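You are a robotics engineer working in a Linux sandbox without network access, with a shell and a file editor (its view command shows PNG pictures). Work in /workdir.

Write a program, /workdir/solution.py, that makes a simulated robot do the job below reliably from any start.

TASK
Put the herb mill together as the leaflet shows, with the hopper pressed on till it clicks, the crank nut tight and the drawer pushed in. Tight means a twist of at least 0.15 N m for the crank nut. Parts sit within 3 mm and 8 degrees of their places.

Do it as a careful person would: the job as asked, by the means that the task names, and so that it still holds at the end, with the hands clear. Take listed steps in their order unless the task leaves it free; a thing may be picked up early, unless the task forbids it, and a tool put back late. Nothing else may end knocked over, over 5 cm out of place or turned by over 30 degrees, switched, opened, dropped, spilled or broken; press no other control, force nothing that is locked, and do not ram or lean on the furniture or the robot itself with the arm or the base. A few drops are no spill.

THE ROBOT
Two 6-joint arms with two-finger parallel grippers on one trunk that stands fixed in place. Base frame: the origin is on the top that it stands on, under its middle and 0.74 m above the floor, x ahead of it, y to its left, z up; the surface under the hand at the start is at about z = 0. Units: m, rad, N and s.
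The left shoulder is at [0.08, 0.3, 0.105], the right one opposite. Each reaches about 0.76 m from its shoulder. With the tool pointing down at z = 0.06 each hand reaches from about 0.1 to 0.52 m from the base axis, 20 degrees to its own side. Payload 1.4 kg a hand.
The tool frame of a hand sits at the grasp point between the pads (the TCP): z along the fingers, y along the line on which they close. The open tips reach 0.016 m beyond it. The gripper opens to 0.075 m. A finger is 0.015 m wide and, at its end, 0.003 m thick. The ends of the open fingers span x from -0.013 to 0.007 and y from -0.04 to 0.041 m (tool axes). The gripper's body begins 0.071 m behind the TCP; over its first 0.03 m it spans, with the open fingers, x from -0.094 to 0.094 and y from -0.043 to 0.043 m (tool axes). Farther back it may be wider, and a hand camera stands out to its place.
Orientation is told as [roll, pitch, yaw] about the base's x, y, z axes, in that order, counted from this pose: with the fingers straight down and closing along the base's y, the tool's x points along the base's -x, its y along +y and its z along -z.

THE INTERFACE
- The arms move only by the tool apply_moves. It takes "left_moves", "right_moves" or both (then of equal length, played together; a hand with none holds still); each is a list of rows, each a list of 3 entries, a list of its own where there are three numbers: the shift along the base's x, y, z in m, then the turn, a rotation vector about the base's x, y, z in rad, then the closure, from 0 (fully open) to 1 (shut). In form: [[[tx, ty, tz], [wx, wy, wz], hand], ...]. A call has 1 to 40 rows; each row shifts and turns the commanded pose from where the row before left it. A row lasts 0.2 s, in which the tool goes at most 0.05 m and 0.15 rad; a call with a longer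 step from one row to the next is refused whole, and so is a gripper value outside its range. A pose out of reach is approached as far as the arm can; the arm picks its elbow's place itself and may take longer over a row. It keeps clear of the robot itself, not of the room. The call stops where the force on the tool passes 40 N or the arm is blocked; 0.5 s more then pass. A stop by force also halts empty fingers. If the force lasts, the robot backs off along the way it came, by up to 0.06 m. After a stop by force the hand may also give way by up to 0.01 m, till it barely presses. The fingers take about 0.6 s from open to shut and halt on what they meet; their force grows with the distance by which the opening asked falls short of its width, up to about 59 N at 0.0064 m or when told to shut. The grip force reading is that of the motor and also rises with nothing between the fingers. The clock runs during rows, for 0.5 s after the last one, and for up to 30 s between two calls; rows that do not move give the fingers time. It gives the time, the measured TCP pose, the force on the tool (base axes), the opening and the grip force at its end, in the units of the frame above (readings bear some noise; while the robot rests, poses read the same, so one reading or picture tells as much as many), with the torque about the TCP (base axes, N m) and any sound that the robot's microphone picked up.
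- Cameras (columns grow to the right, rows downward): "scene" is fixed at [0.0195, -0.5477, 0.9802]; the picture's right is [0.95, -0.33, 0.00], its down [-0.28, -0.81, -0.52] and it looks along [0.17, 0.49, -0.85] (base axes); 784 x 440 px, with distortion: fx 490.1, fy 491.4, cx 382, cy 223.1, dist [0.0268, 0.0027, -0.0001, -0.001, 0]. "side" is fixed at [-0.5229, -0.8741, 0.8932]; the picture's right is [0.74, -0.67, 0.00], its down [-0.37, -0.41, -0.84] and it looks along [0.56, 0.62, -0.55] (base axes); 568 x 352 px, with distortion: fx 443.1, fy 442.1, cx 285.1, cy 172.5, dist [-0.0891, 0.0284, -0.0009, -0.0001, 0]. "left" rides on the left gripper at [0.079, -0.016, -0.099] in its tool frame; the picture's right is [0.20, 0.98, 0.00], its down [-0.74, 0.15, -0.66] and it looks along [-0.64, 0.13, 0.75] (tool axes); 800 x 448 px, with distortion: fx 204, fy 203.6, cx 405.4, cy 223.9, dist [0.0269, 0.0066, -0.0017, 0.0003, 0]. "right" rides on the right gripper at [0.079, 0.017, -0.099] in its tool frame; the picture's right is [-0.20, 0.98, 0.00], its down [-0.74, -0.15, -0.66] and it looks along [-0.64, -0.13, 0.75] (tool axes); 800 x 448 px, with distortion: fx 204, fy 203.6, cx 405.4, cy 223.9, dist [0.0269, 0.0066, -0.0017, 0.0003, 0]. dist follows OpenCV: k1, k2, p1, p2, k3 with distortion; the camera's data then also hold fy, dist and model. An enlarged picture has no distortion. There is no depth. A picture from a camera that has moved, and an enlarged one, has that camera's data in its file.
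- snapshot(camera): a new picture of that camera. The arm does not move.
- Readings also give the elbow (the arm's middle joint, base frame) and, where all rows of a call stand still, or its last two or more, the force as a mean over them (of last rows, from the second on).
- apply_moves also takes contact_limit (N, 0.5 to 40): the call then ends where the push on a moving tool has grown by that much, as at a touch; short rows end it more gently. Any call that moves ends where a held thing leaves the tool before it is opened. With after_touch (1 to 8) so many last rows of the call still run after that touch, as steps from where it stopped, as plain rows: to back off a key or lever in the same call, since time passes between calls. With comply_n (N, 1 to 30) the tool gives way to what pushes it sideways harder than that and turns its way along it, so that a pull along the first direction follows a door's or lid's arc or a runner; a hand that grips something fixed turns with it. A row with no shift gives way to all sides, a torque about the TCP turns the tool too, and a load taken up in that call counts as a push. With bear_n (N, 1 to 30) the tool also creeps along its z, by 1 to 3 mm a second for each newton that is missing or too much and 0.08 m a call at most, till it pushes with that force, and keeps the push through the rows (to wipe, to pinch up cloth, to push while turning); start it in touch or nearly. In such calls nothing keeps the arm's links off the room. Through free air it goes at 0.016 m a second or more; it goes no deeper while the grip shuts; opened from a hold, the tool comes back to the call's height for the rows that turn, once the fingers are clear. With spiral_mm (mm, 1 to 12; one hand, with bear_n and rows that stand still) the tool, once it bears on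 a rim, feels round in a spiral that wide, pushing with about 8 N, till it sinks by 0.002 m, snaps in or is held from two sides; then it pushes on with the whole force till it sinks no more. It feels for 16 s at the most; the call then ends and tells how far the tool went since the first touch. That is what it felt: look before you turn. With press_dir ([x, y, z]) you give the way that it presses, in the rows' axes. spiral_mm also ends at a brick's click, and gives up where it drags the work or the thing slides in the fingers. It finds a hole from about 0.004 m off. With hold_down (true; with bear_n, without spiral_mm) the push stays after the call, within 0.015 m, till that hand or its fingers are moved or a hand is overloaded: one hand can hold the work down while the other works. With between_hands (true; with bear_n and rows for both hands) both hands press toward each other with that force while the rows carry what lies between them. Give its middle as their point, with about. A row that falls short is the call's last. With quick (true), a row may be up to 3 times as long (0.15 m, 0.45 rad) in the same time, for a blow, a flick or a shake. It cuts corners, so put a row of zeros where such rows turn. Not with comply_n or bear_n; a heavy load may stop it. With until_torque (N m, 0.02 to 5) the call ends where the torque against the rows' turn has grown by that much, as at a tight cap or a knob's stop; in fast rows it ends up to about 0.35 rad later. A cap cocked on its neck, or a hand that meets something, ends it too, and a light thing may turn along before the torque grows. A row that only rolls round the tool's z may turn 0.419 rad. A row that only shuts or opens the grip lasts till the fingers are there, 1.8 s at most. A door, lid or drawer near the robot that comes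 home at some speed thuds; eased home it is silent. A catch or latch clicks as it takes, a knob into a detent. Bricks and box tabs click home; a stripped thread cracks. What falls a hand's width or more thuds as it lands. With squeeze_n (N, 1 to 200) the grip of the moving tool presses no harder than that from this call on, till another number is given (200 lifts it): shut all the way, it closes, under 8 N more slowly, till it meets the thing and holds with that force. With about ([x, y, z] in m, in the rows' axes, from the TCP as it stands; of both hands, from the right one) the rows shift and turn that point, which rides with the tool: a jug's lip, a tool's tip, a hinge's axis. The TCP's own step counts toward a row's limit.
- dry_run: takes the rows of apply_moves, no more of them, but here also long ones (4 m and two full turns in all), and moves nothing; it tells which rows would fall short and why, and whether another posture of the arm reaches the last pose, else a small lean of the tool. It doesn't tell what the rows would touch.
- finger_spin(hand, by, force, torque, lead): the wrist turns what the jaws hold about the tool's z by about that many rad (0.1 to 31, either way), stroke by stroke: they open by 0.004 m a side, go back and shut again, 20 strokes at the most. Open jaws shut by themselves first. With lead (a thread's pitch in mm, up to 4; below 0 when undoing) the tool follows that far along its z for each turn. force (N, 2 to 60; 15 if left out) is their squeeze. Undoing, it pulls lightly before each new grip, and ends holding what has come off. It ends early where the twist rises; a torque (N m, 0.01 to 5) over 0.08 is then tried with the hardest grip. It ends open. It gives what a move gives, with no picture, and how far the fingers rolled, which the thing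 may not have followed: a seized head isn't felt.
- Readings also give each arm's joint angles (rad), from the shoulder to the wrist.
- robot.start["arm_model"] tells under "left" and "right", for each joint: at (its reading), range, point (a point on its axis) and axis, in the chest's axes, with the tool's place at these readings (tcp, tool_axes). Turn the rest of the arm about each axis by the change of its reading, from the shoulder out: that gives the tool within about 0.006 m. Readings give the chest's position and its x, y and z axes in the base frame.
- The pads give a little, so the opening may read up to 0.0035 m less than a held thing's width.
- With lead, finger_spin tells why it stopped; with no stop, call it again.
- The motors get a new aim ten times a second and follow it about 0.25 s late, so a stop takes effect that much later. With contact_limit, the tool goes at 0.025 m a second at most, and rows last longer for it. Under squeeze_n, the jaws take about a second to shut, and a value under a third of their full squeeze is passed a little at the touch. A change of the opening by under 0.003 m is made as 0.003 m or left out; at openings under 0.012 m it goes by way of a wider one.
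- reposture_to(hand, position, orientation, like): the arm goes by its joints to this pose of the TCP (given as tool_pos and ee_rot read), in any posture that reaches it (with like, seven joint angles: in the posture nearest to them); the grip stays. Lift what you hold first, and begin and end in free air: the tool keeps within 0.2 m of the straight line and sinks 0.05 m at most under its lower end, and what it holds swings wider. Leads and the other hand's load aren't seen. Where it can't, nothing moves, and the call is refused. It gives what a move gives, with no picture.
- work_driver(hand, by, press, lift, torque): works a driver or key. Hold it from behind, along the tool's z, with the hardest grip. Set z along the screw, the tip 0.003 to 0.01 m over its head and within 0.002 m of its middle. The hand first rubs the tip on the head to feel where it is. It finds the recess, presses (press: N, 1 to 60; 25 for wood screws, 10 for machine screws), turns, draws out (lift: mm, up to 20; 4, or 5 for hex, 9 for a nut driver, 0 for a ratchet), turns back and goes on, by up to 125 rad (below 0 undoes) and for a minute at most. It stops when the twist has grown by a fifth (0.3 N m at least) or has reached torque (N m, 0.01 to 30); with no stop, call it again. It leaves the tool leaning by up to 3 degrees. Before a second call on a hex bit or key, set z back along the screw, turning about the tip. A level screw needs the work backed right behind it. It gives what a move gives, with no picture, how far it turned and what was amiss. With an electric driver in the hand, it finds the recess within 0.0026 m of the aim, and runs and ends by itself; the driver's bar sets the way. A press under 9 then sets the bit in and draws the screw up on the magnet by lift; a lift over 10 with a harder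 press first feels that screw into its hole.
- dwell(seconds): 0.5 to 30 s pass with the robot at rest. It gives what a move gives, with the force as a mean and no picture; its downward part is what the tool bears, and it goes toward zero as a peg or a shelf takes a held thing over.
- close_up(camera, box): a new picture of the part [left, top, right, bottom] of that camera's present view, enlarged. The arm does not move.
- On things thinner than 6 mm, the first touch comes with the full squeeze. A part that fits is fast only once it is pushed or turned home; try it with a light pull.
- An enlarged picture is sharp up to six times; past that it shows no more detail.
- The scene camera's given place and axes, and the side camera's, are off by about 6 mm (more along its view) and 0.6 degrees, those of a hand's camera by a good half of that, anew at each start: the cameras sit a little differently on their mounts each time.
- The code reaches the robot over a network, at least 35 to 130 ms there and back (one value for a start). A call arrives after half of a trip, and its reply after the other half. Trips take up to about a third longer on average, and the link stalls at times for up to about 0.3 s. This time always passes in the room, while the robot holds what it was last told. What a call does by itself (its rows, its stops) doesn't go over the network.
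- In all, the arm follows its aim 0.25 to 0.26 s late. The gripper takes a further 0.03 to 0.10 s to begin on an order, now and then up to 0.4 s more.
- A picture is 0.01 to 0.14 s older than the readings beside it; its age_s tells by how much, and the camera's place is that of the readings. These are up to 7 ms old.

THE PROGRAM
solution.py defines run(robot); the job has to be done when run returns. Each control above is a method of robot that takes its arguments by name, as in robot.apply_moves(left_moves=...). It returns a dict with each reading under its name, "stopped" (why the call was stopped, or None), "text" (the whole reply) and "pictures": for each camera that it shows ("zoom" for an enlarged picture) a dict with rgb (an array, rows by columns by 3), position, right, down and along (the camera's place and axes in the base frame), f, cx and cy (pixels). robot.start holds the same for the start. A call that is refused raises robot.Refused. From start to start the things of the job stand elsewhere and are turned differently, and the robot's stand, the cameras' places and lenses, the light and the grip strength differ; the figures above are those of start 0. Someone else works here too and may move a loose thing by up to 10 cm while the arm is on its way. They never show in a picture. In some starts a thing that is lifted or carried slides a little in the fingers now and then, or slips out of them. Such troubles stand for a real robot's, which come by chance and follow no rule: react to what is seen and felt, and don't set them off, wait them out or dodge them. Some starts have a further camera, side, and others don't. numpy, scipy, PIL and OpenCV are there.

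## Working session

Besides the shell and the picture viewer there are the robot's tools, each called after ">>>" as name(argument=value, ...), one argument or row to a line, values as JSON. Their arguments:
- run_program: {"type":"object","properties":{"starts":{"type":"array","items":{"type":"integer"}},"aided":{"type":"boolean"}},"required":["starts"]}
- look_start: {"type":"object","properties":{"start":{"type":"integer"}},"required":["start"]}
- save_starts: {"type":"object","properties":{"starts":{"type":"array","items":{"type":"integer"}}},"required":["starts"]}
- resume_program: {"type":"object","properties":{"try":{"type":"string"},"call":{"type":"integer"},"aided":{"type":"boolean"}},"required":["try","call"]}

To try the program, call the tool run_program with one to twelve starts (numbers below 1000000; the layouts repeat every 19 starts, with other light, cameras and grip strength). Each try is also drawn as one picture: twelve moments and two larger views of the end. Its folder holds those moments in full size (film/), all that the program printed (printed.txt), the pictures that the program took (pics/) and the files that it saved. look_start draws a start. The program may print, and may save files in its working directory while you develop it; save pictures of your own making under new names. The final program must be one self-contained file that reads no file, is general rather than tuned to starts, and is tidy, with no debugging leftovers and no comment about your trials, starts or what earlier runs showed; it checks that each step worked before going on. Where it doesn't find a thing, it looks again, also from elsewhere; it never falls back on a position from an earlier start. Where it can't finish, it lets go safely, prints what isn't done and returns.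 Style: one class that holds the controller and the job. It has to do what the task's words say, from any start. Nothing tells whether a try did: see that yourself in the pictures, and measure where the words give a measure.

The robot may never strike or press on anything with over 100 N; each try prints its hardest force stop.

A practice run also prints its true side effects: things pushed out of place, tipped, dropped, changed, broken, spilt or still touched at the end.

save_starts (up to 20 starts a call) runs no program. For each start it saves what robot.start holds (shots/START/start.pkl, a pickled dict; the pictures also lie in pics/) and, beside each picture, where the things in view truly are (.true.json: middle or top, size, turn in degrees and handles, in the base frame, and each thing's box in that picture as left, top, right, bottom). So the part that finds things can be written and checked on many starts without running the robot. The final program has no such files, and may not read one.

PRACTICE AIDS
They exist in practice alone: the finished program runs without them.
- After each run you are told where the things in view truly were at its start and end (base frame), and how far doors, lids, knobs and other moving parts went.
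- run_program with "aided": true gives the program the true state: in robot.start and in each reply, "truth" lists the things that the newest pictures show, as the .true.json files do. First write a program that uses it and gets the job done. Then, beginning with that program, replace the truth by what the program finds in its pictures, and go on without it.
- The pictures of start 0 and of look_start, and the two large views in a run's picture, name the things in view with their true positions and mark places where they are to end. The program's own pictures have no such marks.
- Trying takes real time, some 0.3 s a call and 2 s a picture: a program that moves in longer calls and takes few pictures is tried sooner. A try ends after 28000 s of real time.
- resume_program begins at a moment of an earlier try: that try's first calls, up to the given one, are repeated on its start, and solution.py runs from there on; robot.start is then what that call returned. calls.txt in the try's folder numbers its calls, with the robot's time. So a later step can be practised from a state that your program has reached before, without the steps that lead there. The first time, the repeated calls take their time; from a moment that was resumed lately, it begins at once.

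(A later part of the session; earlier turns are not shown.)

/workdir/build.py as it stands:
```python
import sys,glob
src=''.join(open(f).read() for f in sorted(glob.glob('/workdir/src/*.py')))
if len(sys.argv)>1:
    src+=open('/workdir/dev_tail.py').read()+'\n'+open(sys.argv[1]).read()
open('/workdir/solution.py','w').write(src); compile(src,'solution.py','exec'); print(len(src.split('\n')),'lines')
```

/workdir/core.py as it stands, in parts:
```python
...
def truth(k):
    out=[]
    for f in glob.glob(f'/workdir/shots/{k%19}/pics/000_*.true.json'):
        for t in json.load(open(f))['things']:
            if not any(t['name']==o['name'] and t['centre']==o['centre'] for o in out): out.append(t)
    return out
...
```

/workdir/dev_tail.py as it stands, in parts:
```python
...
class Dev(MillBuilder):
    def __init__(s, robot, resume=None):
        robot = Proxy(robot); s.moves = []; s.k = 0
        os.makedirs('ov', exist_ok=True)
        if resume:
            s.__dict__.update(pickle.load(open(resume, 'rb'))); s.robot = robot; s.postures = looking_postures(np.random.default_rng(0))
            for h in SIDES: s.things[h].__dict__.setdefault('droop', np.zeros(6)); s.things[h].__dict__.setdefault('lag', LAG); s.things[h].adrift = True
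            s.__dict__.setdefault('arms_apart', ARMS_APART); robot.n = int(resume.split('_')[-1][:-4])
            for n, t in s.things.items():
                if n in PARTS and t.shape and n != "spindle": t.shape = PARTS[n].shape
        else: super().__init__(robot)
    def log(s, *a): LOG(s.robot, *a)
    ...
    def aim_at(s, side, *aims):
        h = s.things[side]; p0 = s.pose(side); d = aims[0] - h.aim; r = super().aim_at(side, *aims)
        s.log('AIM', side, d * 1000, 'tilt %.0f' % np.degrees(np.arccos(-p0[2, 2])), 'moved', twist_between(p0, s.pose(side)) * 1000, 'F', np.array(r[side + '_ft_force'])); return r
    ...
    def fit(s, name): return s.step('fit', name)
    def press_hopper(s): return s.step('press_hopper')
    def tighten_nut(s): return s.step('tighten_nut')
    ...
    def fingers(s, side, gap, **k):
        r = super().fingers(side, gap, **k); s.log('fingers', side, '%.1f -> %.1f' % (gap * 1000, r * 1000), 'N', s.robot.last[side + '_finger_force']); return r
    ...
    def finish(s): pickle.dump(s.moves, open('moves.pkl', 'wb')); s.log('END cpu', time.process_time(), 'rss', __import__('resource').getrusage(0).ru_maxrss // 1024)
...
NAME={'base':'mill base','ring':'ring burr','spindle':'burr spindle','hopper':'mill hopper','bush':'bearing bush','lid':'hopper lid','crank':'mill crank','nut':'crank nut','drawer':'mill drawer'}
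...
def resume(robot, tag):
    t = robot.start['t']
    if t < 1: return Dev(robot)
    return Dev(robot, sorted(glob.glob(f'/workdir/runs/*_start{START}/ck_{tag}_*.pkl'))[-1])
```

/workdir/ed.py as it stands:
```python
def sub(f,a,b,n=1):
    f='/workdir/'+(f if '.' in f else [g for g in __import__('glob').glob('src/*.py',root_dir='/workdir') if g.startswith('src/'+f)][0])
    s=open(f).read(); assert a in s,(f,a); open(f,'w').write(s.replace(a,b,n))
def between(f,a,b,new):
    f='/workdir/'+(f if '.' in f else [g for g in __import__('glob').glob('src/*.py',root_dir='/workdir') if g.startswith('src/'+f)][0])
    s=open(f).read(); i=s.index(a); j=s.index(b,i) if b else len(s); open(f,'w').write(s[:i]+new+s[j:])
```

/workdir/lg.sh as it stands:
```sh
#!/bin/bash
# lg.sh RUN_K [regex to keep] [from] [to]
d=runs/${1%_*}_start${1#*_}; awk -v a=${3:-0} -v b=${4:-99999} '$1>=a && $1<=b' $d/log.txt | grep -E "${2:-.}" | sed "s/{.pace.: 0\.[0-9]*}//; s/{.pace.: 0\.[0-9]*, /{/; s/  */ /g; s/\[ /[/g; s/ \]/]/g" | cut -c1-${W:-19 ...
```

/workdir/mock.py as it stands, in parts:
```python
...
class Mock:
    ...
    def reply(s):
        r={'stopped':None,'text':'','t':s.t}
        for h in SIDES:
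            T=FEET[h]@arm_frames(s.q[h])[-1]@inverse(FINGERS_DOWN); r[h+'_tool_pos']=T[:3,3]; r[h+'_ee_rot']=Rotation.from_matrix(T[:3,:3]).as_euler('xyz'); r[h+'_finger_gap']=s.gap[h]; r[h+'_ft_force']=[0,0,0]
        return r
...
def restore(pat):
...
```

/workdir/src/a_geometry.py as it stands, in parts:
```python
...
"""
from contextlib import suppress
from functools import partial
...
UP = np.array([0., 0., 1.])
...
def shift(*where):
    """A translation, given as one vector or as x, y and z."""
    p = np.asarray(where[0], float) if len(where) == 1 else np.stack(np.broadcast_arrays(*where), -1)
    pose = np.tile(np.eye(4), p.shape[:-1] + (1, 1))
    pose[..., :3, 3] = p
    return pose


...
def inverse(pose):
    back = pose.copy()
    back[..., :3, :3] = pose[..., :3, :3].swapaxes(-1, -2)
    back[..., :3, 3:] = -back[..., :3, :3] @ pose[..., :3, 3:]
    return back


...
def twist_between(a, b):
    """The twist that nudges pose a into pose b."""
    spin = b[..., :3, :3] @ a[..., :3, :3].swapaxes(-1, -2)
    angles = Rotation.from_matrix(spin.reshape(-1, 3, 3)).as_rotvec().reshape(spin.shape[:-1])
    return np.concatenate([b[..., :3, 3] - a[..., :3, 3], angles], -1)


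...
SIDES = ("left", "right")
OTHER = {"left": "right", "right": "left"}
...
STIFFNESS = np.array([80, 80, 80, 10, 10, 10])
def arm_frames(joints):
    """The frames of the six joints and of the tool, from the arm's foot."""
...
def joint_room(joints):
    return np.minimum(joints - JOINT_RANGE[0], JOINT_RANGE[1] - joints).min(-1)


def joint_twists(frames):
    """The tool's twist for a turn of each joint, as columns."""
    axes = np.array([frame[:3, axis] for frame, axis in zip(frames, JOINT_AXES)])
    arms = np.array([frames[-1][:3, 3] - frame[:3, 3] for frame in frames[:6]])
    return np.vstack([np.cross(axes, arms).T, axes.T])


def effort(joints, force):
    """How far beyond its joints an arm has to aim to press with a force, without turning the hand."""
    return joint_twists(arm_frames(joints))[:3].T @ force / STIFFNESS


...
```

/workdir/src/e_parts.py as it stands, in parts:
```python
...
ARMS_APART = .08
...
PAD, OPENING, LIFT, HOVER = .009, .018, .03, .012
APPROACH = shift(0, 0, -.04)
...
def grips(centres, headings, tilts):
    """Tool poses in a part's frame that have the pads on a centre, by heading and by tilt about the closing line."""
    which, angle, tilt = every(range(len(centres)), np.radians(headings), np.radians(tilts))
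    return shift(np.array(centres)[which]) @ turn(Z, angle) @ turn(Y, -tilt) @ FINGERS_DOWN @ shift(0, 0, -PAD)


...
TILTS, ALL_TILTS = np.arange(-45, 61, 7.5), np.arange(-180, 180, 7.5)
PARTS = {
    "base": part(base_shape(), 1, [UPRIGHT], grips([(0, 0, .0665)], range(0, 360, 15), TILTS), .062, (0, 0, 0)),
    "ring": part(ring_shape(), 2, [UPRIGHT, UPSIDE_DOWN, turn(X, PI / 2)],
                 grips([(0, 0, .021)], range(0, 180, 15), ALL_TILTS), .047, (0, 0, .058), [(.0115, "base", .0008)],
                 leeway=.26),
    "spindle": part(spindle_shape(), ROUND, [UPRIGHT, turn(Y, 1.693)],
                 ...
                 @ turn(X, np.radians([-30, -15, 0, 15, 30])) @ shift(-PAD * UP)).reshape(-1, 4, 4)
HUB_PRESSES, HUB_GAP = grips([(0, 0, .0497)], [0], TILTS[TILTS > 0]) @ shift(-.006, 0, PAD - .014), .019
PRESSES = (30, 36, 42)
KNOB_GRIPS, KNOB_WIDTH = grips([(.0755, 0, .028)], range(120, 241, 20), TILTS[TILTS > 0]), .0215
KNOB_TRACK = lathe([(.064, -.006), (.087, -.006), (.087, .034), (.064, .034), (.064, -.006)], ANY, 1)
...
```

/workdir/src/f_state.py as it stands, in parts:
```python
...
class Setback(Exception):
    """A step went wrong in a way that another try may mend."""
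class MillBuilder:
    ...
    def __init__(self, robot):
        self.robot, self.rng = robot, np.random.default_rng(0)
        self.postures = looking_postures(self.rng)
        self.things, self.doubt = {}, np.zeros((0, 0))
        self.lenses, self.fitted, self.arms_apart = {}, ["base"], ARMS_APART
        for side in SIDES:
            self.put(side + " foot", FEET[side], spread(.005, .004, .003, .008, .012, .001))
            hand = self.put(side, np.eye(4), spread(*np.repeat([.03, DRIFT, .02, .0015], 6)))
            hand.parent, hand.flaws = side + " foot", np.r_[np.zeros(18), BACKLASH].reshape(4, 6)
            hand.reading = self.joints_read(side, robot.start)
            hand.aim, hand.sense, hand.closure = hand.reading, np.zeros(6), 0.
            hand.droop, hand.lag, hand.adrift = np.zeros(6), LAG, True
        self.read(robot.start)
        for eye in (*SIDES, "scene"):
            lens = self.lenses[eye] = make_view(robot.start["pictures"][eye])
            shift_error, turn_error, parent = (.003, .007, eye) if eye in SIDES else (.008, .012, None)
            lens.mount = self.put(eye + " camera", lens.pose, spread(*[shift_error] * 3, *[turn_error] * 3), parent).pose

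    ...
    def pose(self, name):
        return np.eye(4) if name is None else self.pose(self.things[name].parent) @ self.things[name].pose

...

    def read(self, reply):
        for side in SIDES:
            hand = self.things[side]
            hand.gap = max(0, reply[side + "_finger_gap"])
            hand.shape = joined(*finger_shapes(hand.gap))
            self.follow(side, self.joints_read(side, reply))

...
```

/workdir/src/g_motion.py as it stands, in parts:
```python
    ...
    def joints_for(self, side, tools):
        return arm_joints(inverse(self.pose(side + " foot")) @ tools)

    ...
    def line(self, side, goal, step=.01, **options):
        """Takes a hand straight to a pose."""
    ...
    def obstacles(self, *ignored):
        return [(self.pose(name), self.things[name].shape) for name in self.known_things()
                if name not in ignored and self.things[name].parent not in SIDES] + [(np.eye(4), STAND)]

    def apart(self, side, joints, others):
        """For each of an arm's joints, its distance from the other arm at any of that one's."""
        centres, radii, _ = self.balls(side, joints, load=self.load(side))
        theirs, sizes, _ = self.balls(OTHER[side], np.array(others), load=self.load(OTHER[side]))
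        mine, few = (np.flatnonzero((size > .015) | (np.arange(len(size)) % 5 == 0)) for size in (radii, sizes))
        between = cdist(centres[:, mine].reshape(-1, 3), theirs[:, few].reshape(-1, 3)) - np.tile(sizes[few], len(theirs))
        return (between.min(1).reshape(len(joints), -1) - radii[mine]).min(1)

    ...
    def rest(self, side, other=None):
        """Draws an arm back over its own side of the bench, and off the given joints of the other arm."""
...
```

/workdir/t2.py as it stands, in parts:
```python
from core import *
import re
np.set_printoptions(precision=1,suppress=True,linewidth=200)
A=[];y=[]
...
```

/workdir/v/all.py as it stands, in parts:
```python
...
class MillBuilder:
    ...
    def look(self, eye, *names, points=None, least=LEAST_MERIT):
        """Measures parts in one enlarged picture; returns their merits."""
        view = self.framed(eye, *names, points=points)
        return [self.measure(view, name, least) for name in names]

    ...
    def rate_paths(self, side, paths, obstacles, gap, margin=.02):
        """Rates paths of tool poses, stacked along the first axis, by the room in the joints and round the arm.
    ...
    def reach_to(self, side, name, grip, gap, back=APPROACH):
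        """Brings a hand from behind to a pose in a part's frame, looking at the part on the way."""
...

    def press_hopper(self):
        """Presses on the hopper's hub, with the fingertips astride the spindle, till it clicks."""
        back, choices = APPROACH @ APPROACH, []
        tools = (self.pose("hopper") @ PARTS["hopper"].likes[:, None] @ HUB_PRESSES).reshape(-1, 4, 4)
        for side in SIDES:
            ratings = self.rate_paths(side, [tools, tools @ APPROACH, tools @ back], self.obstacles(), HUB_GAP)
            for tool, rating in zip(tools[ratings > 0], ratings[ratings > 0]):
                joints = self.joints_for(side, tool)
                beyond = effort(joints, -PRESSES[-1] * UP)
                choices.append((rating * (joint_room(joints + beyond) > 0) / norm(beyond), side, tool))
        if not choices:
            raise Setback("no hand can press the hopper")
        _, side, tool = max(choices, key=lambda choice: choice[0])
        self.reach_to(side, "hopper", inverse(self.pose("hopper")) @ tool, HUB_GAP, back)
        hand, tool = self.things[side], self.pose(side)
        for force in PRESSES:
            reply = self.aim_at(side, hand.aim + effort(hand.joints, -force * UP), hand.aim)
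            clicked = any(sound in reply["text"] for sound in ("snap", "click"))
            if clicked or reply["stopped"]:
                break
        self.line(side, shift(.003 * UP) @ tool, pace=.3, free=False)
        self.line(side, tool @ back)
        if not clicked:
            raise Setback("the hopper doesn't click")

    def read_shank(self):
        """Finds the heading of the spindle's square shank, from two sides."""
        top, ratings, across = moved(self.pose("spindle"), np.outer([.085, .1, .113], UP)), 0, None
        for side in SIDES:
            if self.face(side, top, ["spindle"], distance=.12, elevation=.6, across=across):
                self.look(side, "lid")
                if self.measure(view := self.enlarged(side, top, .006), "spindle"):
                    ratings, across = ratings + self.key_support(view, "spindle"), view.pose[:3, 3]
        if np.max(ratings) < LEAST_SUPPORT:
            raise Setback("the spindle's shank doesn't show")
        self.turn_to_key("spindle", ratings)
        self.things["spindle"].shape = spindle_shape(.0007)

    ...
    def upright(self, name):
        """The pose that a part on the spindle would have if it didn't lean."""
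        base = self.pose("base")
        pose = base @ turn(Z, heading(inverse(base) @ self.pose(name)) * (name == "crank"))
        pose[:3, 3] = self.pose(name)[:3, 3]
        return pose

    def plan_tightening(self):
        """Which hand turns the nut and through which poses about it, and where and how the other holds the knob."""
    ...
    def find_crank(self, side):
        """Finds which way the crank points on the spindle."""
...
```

```bash
cd /workdir && for kc in 62:591 64:534 66:598 69:563; do k=${kc%:*}; c=${kc#*:}; echo "== $k"; W=190 ./lg.sh 045_$k 'drive|fingers|NUT|REPLY|STEP' $((c-8)) $((c+3)) | sed 's/ dq \[[^]]*\]//'; done; grep -c "heard: pop" runs/0*/log.txt | grep -v ":0"
```

```text
== 62
 583 821.4 drive left by [-9.1 -9.4 2.] to [298.9 2.7 171.] err [-1.1 -0.9 -0.2 -0.5 1. -6.8] F [0.8 5. -3.6] Mz -0.04 
 583 821.4 NUT 17 {'until_torque': 0.3} None h 5.7 [0.294, 0.003, 0.161]
 585 823.3 fingers left 0.0 -> 25.5 N 51.7
 586 828.0 drive left by [10.8 9.4 -2.] to [308.8 11.6 168.7] err [0.2 -0.9 1.4 3.6 15.7 4.1] F [-4.8 0.1 -0.5] Mz 0.12 {'free': False, 'until_torque': 0.3}
 587 829.2 fingers left 43.9 -> 43.3 N 0.1
 588 833.8 drive left by [-8.7 -9.2 3.] to [298.6 2.8 170.7] err [-0.8 0.8 -1.1 0.6 0.4 -2.9] F [1.7 5.6 -2.3] Mz -0.04 
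 588 833.8 NUT 17 {'until_torque': 0.3} None h 5.4 [0.294, 0.004, 0.16]
 590 835.3 fingers left 0.0 -> 25.2 N 52.0
 591 839.9 REPLY ['heard: pop']
 591 839.9 drive left by [10. 8.1 -1.4] to [308.4 11.7 168.3] err [0.8 -0.5 0.9 3.4 9.6 6.7] F [-4.6 -0.8 0.3] Mz 0.11 {'free': False, 'until_torque': 0.3}
 592 841.1 fingers left 43.9 -> 44.0 N 0.0
 593 846.0 drive left by [-8.4 -9.9 3.9] to [298.2 2.8 170.3] err [-0.2 0.5 -1.2 3.5 1.1 0.4] F [1.4 5. -2.3] Mz -0.07 
 593 846.0 NUT 17 {'until_torque': 0.3} None h 5.0 [0.294, 0.005, 0.16]
== 64
 526 651.7 drive left by [-9.9 -5.7 -1.4] to [322.4 -17.5 170.7] err [0.3 1.2 0.3 12.9 -0.5 4.1] F [0.3 7. -3.1] Mz -0.05 
 526 651.7 NUT 18 {'until_torque': 0.3} None h 5.0 [0.33, -0.018, 0.16]
 528 653.2 fingers left 0.0 -> 25.2 N 53.0
 529 658.4 drive left by [10.8 9. -3.7] to [333.1 -8.2 168.2] err [-1.2 -2.6 3.6 -16.5 0.4 -1.1] F [-6.4 -1. 0.2] Mz 0.08 {'free': False, 'until_torque': 0
 530 660.0 fingers left 43.9 -> 44.3 N 0.0
 531 664.8 drive left by [-8.8 -6.3 -2.1] to [322.5 -17.4 170.2] err [0.7 1.8 -0.7 14.4 0.6 3.5] F [0.1 5.9 -3.] Mz -0.05 
 531 664.8 NUT 18 {'until_torque': 0.3} None h 4.5 [0.33, -0.017, 0.159]
 533 666.2 fingers left 0.0 -> 25.6 N 53.1
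 534 670.8 REPLY ['heard: pop']
 534 670.8 drive left by [9.8 9.4 -1.8] to [332.9 -7.8 167.8] err [-1.2 -2.1 1.9 -15.5 -5.3 -3.3] F [-6.1 -1.3 -0.1] Mz 0.04 {'free': False, 'until_torque
 535 672.4 fingers left 43.9 -> 44.3 N 0.1
 536 677.2 drive left by [-8.7 -6.5 -0.3] to [322.4 -17. 169.9] err [1.1 0.3 0.8 3.2 -4.3 0.5] F [-0.5 6.7 -2.7] Mz -0.02 
 536 677.2 NUT 18 {'until_torque': 0.3} None h 4.2 [0.33, -0.016, 0.159]
== 66
 591 701.3 drive right by [-1.2 12. -5.1] to [430.1 115.2 170.5] err [-2.8 -0.4 -5.4 -8.8 14.6 1.1] F [-3.4 -2.8 -0.5] Mz 0.08 
 592 702.3 drive right by [2.8 0.4 5.4] to [430.1 115.2 170.5] err [-0. 1.4 -0.7 -0.9 2.5 -1.] F [-5.9 -2.8 -2.4] Mz 0.04 
 594 703.8 fingers right 0.0 -> 20.4 N 60.4
 596 705.3 drive left by [-1.5 -1.1 1.6] to [354.9 152.3 171.7] err [-0.1 -0.7 -0.4 12.5 4.5 -1.4] F [1.9 -3.5 2.2] Mz -0.05 
 597 706.5 fingers left 0.0 -> 25.7 N 59.8
 598 711.3 REPLY ['heard: pop']
 598 711.3 drive left by [6.3 11. -1.9] to [360.8 163.1 169.6] err [-1.2 -1.2 1.6 -8.9 11.4 1.1] F [-3.9 -3.4 0.5] Mz 0.08 {'free': False, 'until_torque': 0.3}
 599 713.0 fingers left 43.9 -> 43.7 N 0.0
 600 717.2 drive left by [-4.2 -9.2 0.4] to [354.9 152.3 171.7] err [-0.3 0.2 0.3 -3.9 -5.2 -3.4] F [-0.4 5. -2.4] Mz -0.05 
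 600 717.2 NUT 15 {'until_torque': 0.3} None h 6.0 [0.361, 0.15, 0.161]
== 69
 556 742.8 fingers left 0.0 -> 25.1 N 52.3
 557 747.8 drive left by [9.5 10.4 -2.1] to [345.4 63.9 167.5] err [-0.1 -1.6 1.9 -5.6 0.1 0.4] F [-5.1 -0.8 0.4] Mz 0.08 {'free': False, 'until_torque': 0.
 558 749.0 fingers left 43.9 -> 44.0 N 0.2
 559 753.6 drive left by [-8.9 -10.3 2.2] to [336.8 53.6 169.6] err [0.4 2.2 -0.5 5.1 -0.6 -0.1] F [0.8 5.2 -2.2] Mz -0.01 
 559 753.6 NUT 17 {'until_torque': 0.3} None h 4.1 [0.342, 0.055, 0.159]
 561 754.9 drive left by [-1.1 -2.6 0.4] to [336.5 53.5 169.2] err [-0.8 1. -0.3 8.9 1.5 7.3] F [-0.5 3.9 -1.8] Mz 0.0 
 562 756.0 fingers left 0.0 -> 25.4 N 52.1
 563 760.5 REPLY ['heard: pop']
 563 760.5 drive left by [9.3 9.8 -1.8] to [345.1 63.9 167.2] err [0.6 -0.1 1.2 -1.7 -2.7 4.8] F [-4.6 -1.3 0.5] Mz 0.08 {'free': False, 'until_torque': 0.3}
 564 762.0 fingers left 43.9 -> 44.3 N 0.0
 565 766.9 drive left by [-8.6 -10.1 0.8] to [336.5 53.5 169.2] err [1. 0.9 -0.3 7.8 0.8 -8.9] F [0.6 5.2 -1.2] Mz -0.04 
 565 766.9 NUT 17 {'until_torque': 0.3} None h 3.8 [0.342, 0.055, 0.159]
runs/045_start62/log.txt:1
runs/045_start64/log.txt:1
runs/045_start66/log.txt:1
runs/045_start69/log.txt:1
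```

```bash
cd /workdir && python3 - <<'E'
from ed import *
between('i','''    def press_hopper(''','''    def read_shank(''','''    def press_hopper(self):
        """Presses on the hopper's hub, or on the lid over it, with the fingertips astride the spindle, till it clicks."""
        name, back, choices = "lid" if "lid" in self.fitted else "hopper", APPROACH @ APPROACH, []
        presses, gap = PRESSES[name]
        tools = (self.pose(name) @ PARTS[name].likes[:, None] @ presses).reshape(-1, 4, 4)
        for side in SIDES:
            ratings = self.rate_paths(side, [tools, tools @ APPROACH, tools @ back], self.obstacles(), gap)
            for tool, rating in zip(tools[ratings > 0], ratings[ratings > 0]):
                joints = self.joints_for(side, tool)
                beyond = effort(joints, -PRESS_FORCES[-1] * UP)
                choices.append((rating * (joint_room(joints + beyond) > 0) / norm(beyond), side, tool))
        if not choices:
            raise Setback("no hand can press the hopper")
        _, side, tool = max(choices, key=lambda choice: choice[0])
        self.reach_to(side, name, inverse(self.pose(name)) @ tool, gap, back)
        hand, tool = self.things[side], self.pose(side)
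        for force in PRESS_FORCES:
            if self.aim_at(side, hand.aim + effort(hand.joints, -force * UP), hand.aim)["stopped"] or self.clicked:
                break
        self.line(side, shift(.003 * UP) @ tool, pace=.3, free=False)
        self.line(side, tool @ back)
        if not self.clicked:
            raise Setback("the hopper doesn't click")

''')
between('e','HUB_PRESSES, HUB_GAP','KNOB_GRIPS, KNOB','''# Where the fingertips press the hopper home, and how far apart.
PRESSES = {name: (grips([(0, 0, height)], [0], TILTS[TILTS > 0]) @ shift(-.006, 0, PAD - .014), gap)
           for name, height, gap in (("hopper", .0497, .019), ("lid", .013, .044))}
PRESS_FORCES = (30, 36, 42)
''')
sub('f','''    def read(self, reply):
''','''    def read(self, reply):
        """Takes in the arms' readings, and the sounds of the hopper's clip as it takes or lets go."""
        for sound in re.findall(r"\\b(snap|pop)\\b", reply.get("text", "")):
            self.clicked = sound == "snap"
''')
sub('f','self.lenses, self.fitted, self.arms_apart = {}, ["base"], ARMS_APART','self.lenses, self.fitted, self.clicked, self.arms_apart = {}, ["base"], False, ARMS_APART')
sub('a','from contextlib','import re\nfrom contextlib')
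sub('dev_tail.py',"s.__dict__.setdefault('arms_apart', ARMS_APART);","s.__dict__.setdefault('clicked', 'bush' in s.fitted);")
E
cat > exp/pop.py <<'E'
def run(robot):
    b = resume(robot, 'tighten_nut')
    def grab():
        side, stroke, angle, hold = b.plan_tightening(); b.rest(OTHER[side])
        b.reach_to(side, "nut", inverse(b.pose("nut")) @ b.upright("nut") @ stroke[len(stroke)//2], PARTS['nut'].width + OPENING)
        b.fingers(side, 0); return side
    def mend(side):
        b.log('POPPED', b.robot.truth[NAME['hopper']]); b.fingers(side, .045); b.line(side, b.pose(side) @ APPROACH)
        b.find_crank(side); b.press_hopper(); b.look(side, 'lid'); b.log('MENDED', b.robot.truth[NAME['hopper']]['centre'])
    tests = [('F', np.r_[1,0,0,0,0,0], (4,6,8,10,12,15)), ('M', np.r_[0,0,0,1,0,0], (.3,.5,.7,1,1.3)), ('F', np.r_[0,1,0,0,0,0], (4,6,8,10,12,15)), ('M', np.r_[0,0,0,0,1,0], (.3,.5,.7,1,1.3))]
    side = None
    try:
        for tag, w, sizes in tests:
            side = side or grab(); h = b.things[side]
            for f in [s * x for x in sizes for s in (1, -1)]:
                a0 = h.aim; d = joint_twists(arm_frames(h.joints)).T @ (w * f) / STIFFNESS
                b.log('TEST', tag, w, f); b.aim_at(side, a0 + d); b.aim_at(side, a0)
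                if not b.clicked: mend(side); side = None; break
    finally: b.finish()
E
python3 build.py exp/pop.py; ls runs/045_start57/ck_tight* runs/045_start63/ck_tight*;  cat > t_tmp.py <<'E'
from mock import *
for k in (57,61,62,63,64,66,69,70):
    b=restore(sorted(glob.glob(f'runs/045_start{k}/ck_tighten*'))[0][5:])
    def rt(side,name,grip,gap,back):
        T=b.pose(name)@grip; j=b.joints_for(side,T); e=effort(j,-30*UP); t=twist_between(arm_frames(j)[-1],arm_frames(j+e)[-1])
        print(k,side,'tilt %.0f'%np.degrees(np.arccos(-T[2,2])),j,e,'dx %.3f'%norm(t[:3])); raise Setback()
    b.reach_to=rt
    try: b.press_hopper()
    except Setback as e: print(e,end='')
E
python3 t_tmp.py
```

```text
2298 lines
runs/045_start57/ck_tighten_nut_443.pkl
runs/045_start63/ck_tighten_nut_446.pkl
57 right tilt 31 [ 0.6809  0.2699  1.4881  0.9384 -0.2993 -0.5538] [0.     0.1469 0.1205 0.2083 0.073  0.    ] dx 0.121
61 right tilt 30 [ 0.7569  0.1785  1.6     0.8445 -0.0886 -0.1377] [ 0.      0.1426  0.125   0.2436  0.0227 -0.0011] dx 0.127
62 left tilt 30 [-0.7797  0.1929  1.5815  0.9627  0.3367  0.6545] [ 0.      0.1369  0.1179  0.1868 -0.0819  0.0002] dx 0.111
63 right tilt 30 [0.8033 0.2355 1.5291 0.8942 0.2141 0.3967] [ 0.      0.1459  0.1228  0.2266 -0.0498 -0.0008] dx 0.125
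64 right tilt 30 [0.8679 0.1478 1.6297 0.8889 0.2209 0.4247] [ 0.      0.137   0.1224  0.2228 -0.0501 -0.0015] dx 0.119
66 left tilt 23 [-0.4528  0.0306  1.7492  0.9804  0.0641  0.1771] [ 0.      0.1161  0.113   0.1479 -0.0081 -0.0009] dx 0.090
69 left tilt 24 [-0.6881  0.1788  1.5641  0.9903  0.0806  0.0774] [ 0.      0.1326  0.115   0.1651 -0.0276  0.0057] dx 0.101
70 left tilt 23 [-0.1384  0.07    1.7175  0.9745  0.038   0.0843] [ 0.      0.1196  0.1127  0.145  -0.0073  0.0005] dx 0.091
```

>>> resume_program(
  try="045_start57",
  call=443,
  aided=true,
)

```text
start 57: the program crashed; ended at 572 s after 52 calls; force stops 0; side effects: none; picture: runs/046_start57/film.png
truly, at the start (base frame, m): mill base middle [0.356, -0.025, 0.035], turned -60.0 degrees; ring burr middle [0.2, 0.041, 0.012], turned -126.0 degrees; burr spindle middle [0.13, 0.167, 0.056], turned 5.0 degrees; bearing bush middle [0.327, -0.212, 0.018], turned -63.0 degrees; hopper lid middle [0.378, -0.376, 0.019], turned 75.0 degrees; mill crank middle [0.145, -0.132, 0.017], turned 58.0 degrees; mill drawer middle [0.37, 0.364, 0.027], turned 150.0 degrees; mill hopper middle [0.253, 0.221, 0.038], turned -71.0 degrees; crank nut middle [0.293, -0.415, 0.015], turned -161.0 degrees; parts board middle [0.316, 0.277, 0.009], turned -90.0 degrees; parts board middle [0.318, -0.303, 0.004], turned -90.0 degrees; leaflet middle [0.578, -0.012, 0.133], turned -90.0 degrees
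truly, at the end (base frame, m): mill base middle [0.356, -0.025, 0.035], turned -60.0 degrees; ring burr middle [0.366, -0.019, 0.07], turned -61.0 degrees; burr spindle middle [0.366, -0.018, 0.107], turned -80.0 degrees; hopper lid middle [0.366, -0.019, 0.123], turned 138.0 degrees; mill crank middle [0.358, 0.021, 0.151], turned 100.0 degrees; mill drawer middle [0.37, 0.364, 0.027], turned 150.0 degrees; mill hopper middle [0.366, -0.019, 0.088], turned -84.0 degrees; crank nut middle [0.469, -0.042, 0.007], turned -122.0 degrees; leaflet middle [0.578, -0.012, 0.133], turned -90.0 degrees; parts board middle [0.316, 0.277, 0.009], turned -90.0 degrees; parts board middle [0.318, -0.303, 0.004], turned -90.0 degrees
Traceback (most recent call last):
  File "solution.py", line 2292, in run
    side = side or grab(); h = b.things[side]
                   ~~~~^^
  File "solution.py", line 2283, in grab
    b.reach_to(side, "nut", inverse(b.pose("nut")) @ b.upright("nut") @ stroke[len(stroke)//2], PARTS['nut'].width + OPENING)
    ~~~~~~~~~~^^^^^^^^^^^^^^^^^^^^^^^^^^^^^^^^^^^^^^^^^^^^^^^^^^^^^^^^^^^^^^^^^^^^^^^^^^^^^^^^^^^^^^^^^^^^^^^^^^^^^^^^^^^^^^^
  File "solution.py", line 1831, in reach_to
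    raise Setback(f"the {name} isn't where it was")
<run_path>.Setback: the nut isn't where it was
```

```bash
cd /workdir && W=150 ./lg.sh 046_57 'TEST|AIM|REPLY|POP|MEND|fingers' | sed 's/AIM [a-z]* \[[^]]*\] tilt [0-9]*//' | paste - - | cut -c1-260
```

```text
 446 497.6 fingers right 43.9 -> 44.2 N 0.1	 455 505.7 fingers right 0.0 -> 25.2 N 59.1
 455 505.7 TEST F [1 0 0 0 0 0] 4	 456 507.1  moved [2.7 -1.6 0.4 -1.3 -2.7 -16.3] F [-4.7 -3.3 -0.9]
 457 508.4  moved [-1.9 1.8 -0.4 3.1 1.7 5.] F [-2.6 -2.6 0.2]	 457 508.4 TEST F [1 0 0 0 0 0] -4
 458 509.8  moved [-1.3 1.1 -0.2 1.8 4.6 6.8] F [-0.2 -2.6 0.5]	 459 511.2  moved [1.1 -0.7 0.2 -2.4 -2.4 -2.] F [-2.9 -3.9 0.3]
 459 511.2 TEST F [1 0 0 0 0 0] 6	 460 512.8  moved [3.9 -2.7 0.3 -4.9 -6.4 -15.7] F [-5.5 -2.7 -0.8]
 461 514.3  moved [-2.7 2.5 -0.2 4.9 4.9 12.1] F [-2.3 -2.9 -0.4]	 461 514.3 TEST F [1 0 0 0 0 0] -6
 462 515.9  moved [-2.2 1.8 -0.4 0.4 4.6 9.] F [1.8 -2.5 1.4]	 463 517.5  moved [1.4 -1.2 0.2 -2.8 -5.7 -6.3] F [-2.9 -2.9 -0.2]
 463 517.5 TEST F [1 0 0 0 0 0] 8	 464 519.1  moved [4.4 -3.2 0.6 -3.5 -6.5 -19.] F [-7.8 -4.5 0.4]
 465 520.6  moved [-3.5 3.2 -0.6 3.5 7.7 13.8] F [-2.9 -3.3 0.2]	 465 520.6 TEST F [1 0 0 0 0 0] -8
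 466 522.4  moved [-2.8 1.9 -0.3 -0.3 3.9 11.3] F [2.8 -2.1 1.5]	 467 524.2  moved [2.6 -2.2 0.5 -2.7 -5.6 -8.3] F [-2. -2.9 0.1]
 467 524.2 TEST F [1 0 0 0 0 0] 10	 468 525.9  moved [4.2 -3.1 0.5 -1.2 -6.9 -21.4] F [-9.1 -3.6 -0.1]
 469 527.7  moved [-3.5 3.5 -0.6 4.2 9.9 15.2] F [-3.3 -3.2 0.6]	 469 527.7 TEST F [1 0 0 0 0 0] -10
 470 529.5  moved [-4.8 1.8 -0.3 -3.5 6.3 22.6] F [2.7 -2.6 0.7]	 471 531.2  moved [3. -2.3 0.5 -3.4 -6.4 -10.] F [-2.2 -2.2 0.2]
 471 531.2 TEST F [1 0 0 0 0 0] 12	 472 533.2  moved [6.3 -3.5 0.8 2.9 -8.5 -29.9] F [-11.1 -4.1 0.1]
 473 535.2  moved [-4.3 4.1 -0.9 5.3 9.4 16.1] F [-1.9 -1.5 0.3]	 473 535.2 TEST F [1 0 0 0 0 0] -12
 474 537.1  moved [-6.1 2. -0.5 -6.5 8.9 29.7] F [5.5 -2.6 2.]	 475 539.1  moved [3.9 -3.3 0.6 -4.1 -7.2 -13.6] F [-2.4 -2.5 0.6]
 475 539.1 TEST F [1 0 0 0 0 0] 15	 476 541.3 REPLY ['heard: pop']
 476 541.3  moved [37.3 -8.6 20.1 36.4 -124.6 -123.4] F [-2.5 -0.9 -2.7]	 477 543.5  moved [-26.4 13.2 -13.8 -18.3 92.9 112.9] F [0.6 0.1 -0.4]
 477 543.5 POPPED {'name': 'mill hopper', 'centre': [0.366, -0.019, 0.089], 'size': [0.09, 0.09, 0.06], 'yaw': -84.0, 'tilt': 0, 'foot_top_z': [0.059,	 478 544.6 REPLY ['heard: thud']
 478 544.6 fingers right 45.0 -> 45.1 N 0.2	 481 549.6 fingers right 44.0 -> 45.1 N 0.0
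 489 562.7 REPLY ['heard: snap']	 489 562.7  moved [0.8 -0.3 -6. -13.7 7.7 -7.3] F [0.6 -1.9 4.9]
 492 566.8 MENDED [0.366, -0.019, 0.088]	 493 568.8 fingers right 43.9 -> 45.1 N 0.0
```

```bash
cd /workdir && for k in 57 61 62 63 64 66 69 70; do echo "== $k"; W=190 ./lg.sh 045_$k 'NUT|SETB.*tight|pop' | awk '{ if ($3=="NUT") { s=$0; st=(s ~ /stopped/)?"S":""; t=(s ~ /0.4\}/)?"T":((s ~ /0.3\}/)?"":"w"); match(s,/ h [-0-9.]+/); printf "%s%s%s:%s ", t, st, $4, substr(s,RSTART+3,RLENGTH-3)} else printf "[%s] ", $5}'; echo; done; W=200 ./lg.sh 045_57 'drive.*until' | tail -4;  W=200 ./lg.sh 045_63 'drive.*until' | tail -3
```

```text
== 57
w11:5.8 w2:5.9 16:6.0 16:5.6 16:5.2 16:4.9 16:4.6 16:4.3 16:4.0 16:3.7 16:3.3 16:3.0 16:2.6 16:2.4 16:2.1 16:1.8 16:1.5 16:1.1 16:0.8 16:0.5 16:0.3 16:0.0 S16:-0.2 TS8:-0.4 w12:0.2 
== 61
w8:6.0 17:6.2 17:5.9 17:5.6 17:5.4 17:5.0 17:4.7 17:4.4 17:4.1 17:3.8 17:3.5 17:3.2 17:2.9 17:2.5 17:2.1 17:1.9 17:1.6 17:1.3 17:1.0 17:0.7 S17:0.4 TS8:0.5 [Setback("the] w12:0.2 S16:0.1 TS8:-0.2 w16:0.0 w16:-0.1 w14:-0.2 
== 62
w17:5.9 w13:5.9 17:6.1 17:5.7 17:5.4 [pop']] 17:5.0 17:4.8 17:4.3 17:4.0 17:3.7 17:3.4 17:3.1 17:2.8 17:2.3 17:2.1 17:1.8 17:1.5 17:1.1 17:0.8 17:0.4 17:0.0 S17:-0.2 TS8:-0.1 w17:0.2 w17:0.0 
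== 63
w7:6.3 w3:6.7 17:6.7 17:6.2 17:5.9 17:5.5 17:5.1 17:4.8 17:4.4 17:4.1 17:3.6 17:3.4 17:3.2 17:2.7 17:2.4 17:2.0 17:1.7 17:1.4 17:1.1 17:0.9 17:0.6 S17:0.3 TS8:0.3 w12:0.8 
== 64
w8:6.0 18:6.5 18:6.1 18:5.7 18:5.4 18:5.0 18:4.5 [pop']] 18:4.2 18:3.8 18:3.3 18:3.1 18:2.7 18:2.4 18:2.1 18:1.7 18:1.4 18:1.1 18:0.8 18:0.4 S18:0.1 TS8:0.1 w18:0.7 [Setback("the] w16:0.5 w16:0.5 w7:0.7 S16:0.5 TS8:0.6 w16:0.7 w16:0.4 w3:0.6 
== 66
w15:5.9 w11:6.1 [Setback("the] [pop']] 15:6.0 15:5.8 15:5.6 15:5.4 15:5.2 15:4.9 15:4.7 15:4.4 15:4.2 15:3.9 15:3.5 15:3.3 15:3.0 15:2.7 15:2.4 15:2.1 15:1.8 15:1.6 15:1.2 15:0.9 15:0.7 S15:0.4 TS8:0.4 w15:0.5 w10:0.5 
== 69
w17:6.6 w10:6.5 17:6.6 17:6.1 17:5.6 17:5.2 17:4.8 17:4.5 17:4.1 [pop']] 17:3.8 17:3.4 17:3.0 17:2.8 17:2.5 17:2.1 17:1.8 17:1.4 17:1.1 17:0.8 17:0.5 17:0.2 S17:-0.1 TS8:-0.1 
== 70
w9:5.0 11:4.9 11:4.4 11:4.3 11:4.1 11:4.0 11:3.8 11:3.8 11:3.4 11:3.4 11:3.1 11:2.7 11:2.6 11:2.3 11:2.2 11:1.7 11:1.5 11:1.4 11:1.0 11:0.7 11:0.7 11:0.5 11:0.1 11:-0.1 11:-0.3 11:-0.5 11:-0.7 11:-0.8 11:-0.9 11:-1.1 S11:-1.2 TS8:-1.2 w11:-1.4 [Setback("the] w10:-1.1 w10:-1.2 w10:-1.3 w10:-1.1 w3:-1.0 S10:-1.1 TS8:-0.9 w10:-0.9 w10:-1.3 w10:-0.9 w10:-0.9 w10:-0.9 
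 580 799.1 drive right by [-8.8 9.1 -1.7] to [363.4 -20.7 163.9] err [-0.6 0.7 1.5 -0.7 -4. 7.5] dq [2.7 -5. 3.2 -7.6 0.5 -9.9] F [-1.3 -4.1 0.3] Mz 0.14 {'free': False, 'until_torque': 0.3}
 585 814.6 drive right by [-9.2 10.2 -1.1] to [363.9 -20.4 163.7] err [-0.9 -0.6 1.1 -10.6 4.8 14.4] dq [-0.2 -6.1 2. -1.1 -7. -21.2] F [-0.9 -4.3 -1.4] Mz 0.14 {'free': False, 'until_torque': 0.3}
 591 831.5 drive right by [-10.5 9.4 -1.8] to [363.9 -20.3 163.4] err [-0.1 -3.6 1.5 -13.7 -1.5 519.2] dq [-129.2 -255.9 333. -468. -465.5 -603.2] F [0.6 0.8 1.2] Mz -0.14 {'free': False, 'until_torqu
 597 842.8 drive right by [-6.5 2.9 -4.5] to [366.9 -27.3 163.3] err [1.1 -1.3 4.4 10.2 -12.3 524.3] dq [-178.9 160.3 -207.7 269.5 -573.1 -477.5] F [-0.9 -1.2 -0.2] Mz 0.11 {'free': False, 'until_torq
 582 814.8 drive left by [11.7 10.2 -2.1] to [364.6 -11.9 164.3] err [1.6 0. 1. -4.8 -1.4 3.] dq [2.9 0.9 -2.6 -4. 3.2 -2.6] F [-4.9 0.1 -0.7] Mz 0.16 {'free': False, 'until_torque': 0.3}
 587 824.7 drive left by [10.6 10.2 -2.2] to [364.8 -11.7 164.] err [-10.3 -6.9 2.9 -13.9 18.2 1757.8] dq [-523.4 -285.4 412.6 -585. -1767.4 -1760.2] F [-1.2 3.3 1.] Mz -0.15 {'free': False, 'until_to
 593 837.3 drive left by [1.1 6.7 -0.8] to [356.4 -14. 164.] err [1.1 -1. 1.2 -16.2 9.9 86.8] dq [-25.2 11. -16.5 13.4 -87.1 -73.9] F [1.7 0.3 0.3] Mz -0.05 {'free': False, 'until_torque': 0.4}
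```

```bash
cd /workdir && for kc in 61:768 64:615 66:566 66:757 70:675; do k=${kc%:*}; c=${kc#*:}; echo "== $k"; W=200 ./lg.sh 045_$k '.' $((c-4)) $c | tail -7 | sed 's/ sd \[[^]]*\]//'; done
```

```text
== 61
 765 1038.4 NUT 8 {'until_torque': 0.4} stopped in row 4 (right hand): the torque grew by the amount asked; the commanded pose is now the measured one h 0.5 [0.338, -0.019, 0.155]
 766 1039.5 fingers left 39.5 -> 39.3 N 0.1
 767 1041.7 drive left by [2.5 31.9 24.1] to [415.8 49.4 200.4] err [1.4 -3.6 8.6 -35.1 -33.3 -26.5] dq [2. -4.5 -11.5 -5.6 29.4 29.] F [-0.6 -1.5 -3.] Mz 0.06 
 768 1046.3 drive left by [-158. 254.8 48.1] to [259.1 300.6 257.1] err [-1. -6. 8.2 29.3 -24.1 -21.3] dq [-71.1 -5.3 -25.7 8.4 -53.8 -21.2] F [0.5 -0.6 3.1] Mz -0.03 
 768 1046.3 SETBACK tighten_nut Setback("the left arm doesn't get there") ['tighten_nut', 'rest', 'drive', 'drive']
 768 1046.3 FREE left None gap 39.3
 768 1046.3 FREE right None gap 44.1
== 64
 614 896.1 match left crank score 0.15 sur 10 n 268 d [-0.7 -0.1 -2.9 130. 57.1 -164.4] px/mm 3.1
 614 896.1 match left crank score 0.15 sur 13 n 259 d [-0.7 0.3 -3.6 144.7 79.2 -157.2] px/mm 2.8
 614 896.1 match left crank score 0.46 sur 6 n 83 d [-1.9 -1.8 3. 27.1 -63.4 -130.] px/mm 3.2
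 614 896.1 match left crank score 0.45 sur 5 n 83 d [-1.7 -2. 2.6 22.6 -60.4 -132.6] px/mm 3.2
 615 896.1 match left nut None
 615 896.1 SETBACK tighten_nut Setback("the nut isn't where it was") ['tighten_nut', 'wind_crank', 'turn_nut', 'turn_nut']
 615 896.1 FREE left None gap 43.6
== 66
 562 654.1 drive right by [-0.9 0.8 -3.1] to [429.8 120.2 168.9] err [0.7 -0.4 2.8 6.4 -6.5 1.] dq [-2.1 -4.4 0.4 -3.2 -2.8 -2.4] F [1. -0.3 2.2] Mz 0.07 
 563 655.1 drive right by [-0.7 0.4 -2.8] to [429.8 120.2 168.9] err [-0.2 -0.7 -5.5 -9.9 9.6 0.5] dq [-0.3 8.3 0.9 6.9 1. -3.2] F [-0.6 -0.7 0.2] Mz 0.08 
 564 656.4 drive right by [0.2 0.7 5.5] to [429.8 120.2 168.9] err [-0.4 -0.9 -5.3 -10.9 11.3 -1.2] dq [-0.3 7. 2.1 7.2 1.9 -1.] F [4.7 2.5 0.7] Mz 0.06 
 565 657.6 drive right by [0.4 0.9 5.3] to [429.8 120.2 168.9] err [2.3 1.9 4.3 13.7 -13.1 -2.7] dq [-0.3 -3.7 -0.8 -19. -0.6 6.3] F [3.6 1.6 0.1] Mz -0.04 
 566 658.8 fingers right 0.0 -> 0.0 N 46.4
 566 658.8 SETBACK tighten_nut Setback("the fingers missed the crank's knob") ['tighten_nut']
 566 658.8 FREE left None gap 43.3
== 66
 753 1076.5 fingers left 17.0 -> 17.2 N 0.0
 754 1079.0 drive left by [2.6 4.1 39.7] to [240.4 -65.1 78.9] err [1.9 0.4 3.2 -3.9 -7.3 0.5] dq [2.7 -5.1 -4.6 3.5 -5. 2.4] F [-0.4 -0.2 -3.5] Mz 0.04 
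 755 1081.9 drive right by [47.9 44.5 -81.5] to [288.3 -254.2 181.4] err [-8.1 -1. 4.4 12.5 -10.7 -5.9] dq [-14.9 -36. 14.3 14.6 -14.1 -7.2] F [1.1 1.8 1.8] Mz -0.07 
 756 1081.9 match right drawer score 0.63 sur 0 n 208 d [2. 3.4 -1.7 -3.7 -0.2 -5.8] px/mm 2.3
 757 1086.8 drive right by [241.7 72.2 22.6] to [521.7 -183.2 208.2] err [-4.2 2.9 -8.1 -49.1 -4.2 -41.7] dq [22.8 -72.6 128.5 -88.4 65.3 55.2] F [-7.7 0. -2.6] Mz 0.02 
 757 1086.8 SETBACK fit drawer Setback("the right arm doesn't get there") ['fit', 'lay_down', 'confirm', 'face', 'face', 'take_vantage', 'drive', 'drive']
 757 1086.8 FREE left None gap 17.2
== 70
 675 937.6 match left crank score 0.12 sur 6 n 222 d [-0.9 1.8 -1.1 0.5 83.5 -223.] px/mm 3.0
 675 937.6 match left crank score 0.13 sur 3 n 274 d [-0.2 -2.3 -0.7 -10.6 -0.7 191.6] px/mm 3.0
 675 937.6 match left crank score 0.34 sur 1 n 263 d [-1. -0.3 -0.9 1.1 5.6 86.4] px/mm 3.1
 675 937.6 match left crank score 0.35 sur 1 n 245 d [-1.2 -0.6 0.5 3.2 -3.9 85.6] px/mm 3.1
 675 937.6 match left crank score 0.36 sur 1 n 246 d [-1.2 -0.6 0.6 1.9 -3.7 86.] px/mm 3.1
 675 937.6 SETBACK tighten_nut Setback("the crank doesn't show") ['tighten_nut', 'wind_crank', 'find_crank']
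 675 937.6 FREE left None gap 43.6
```

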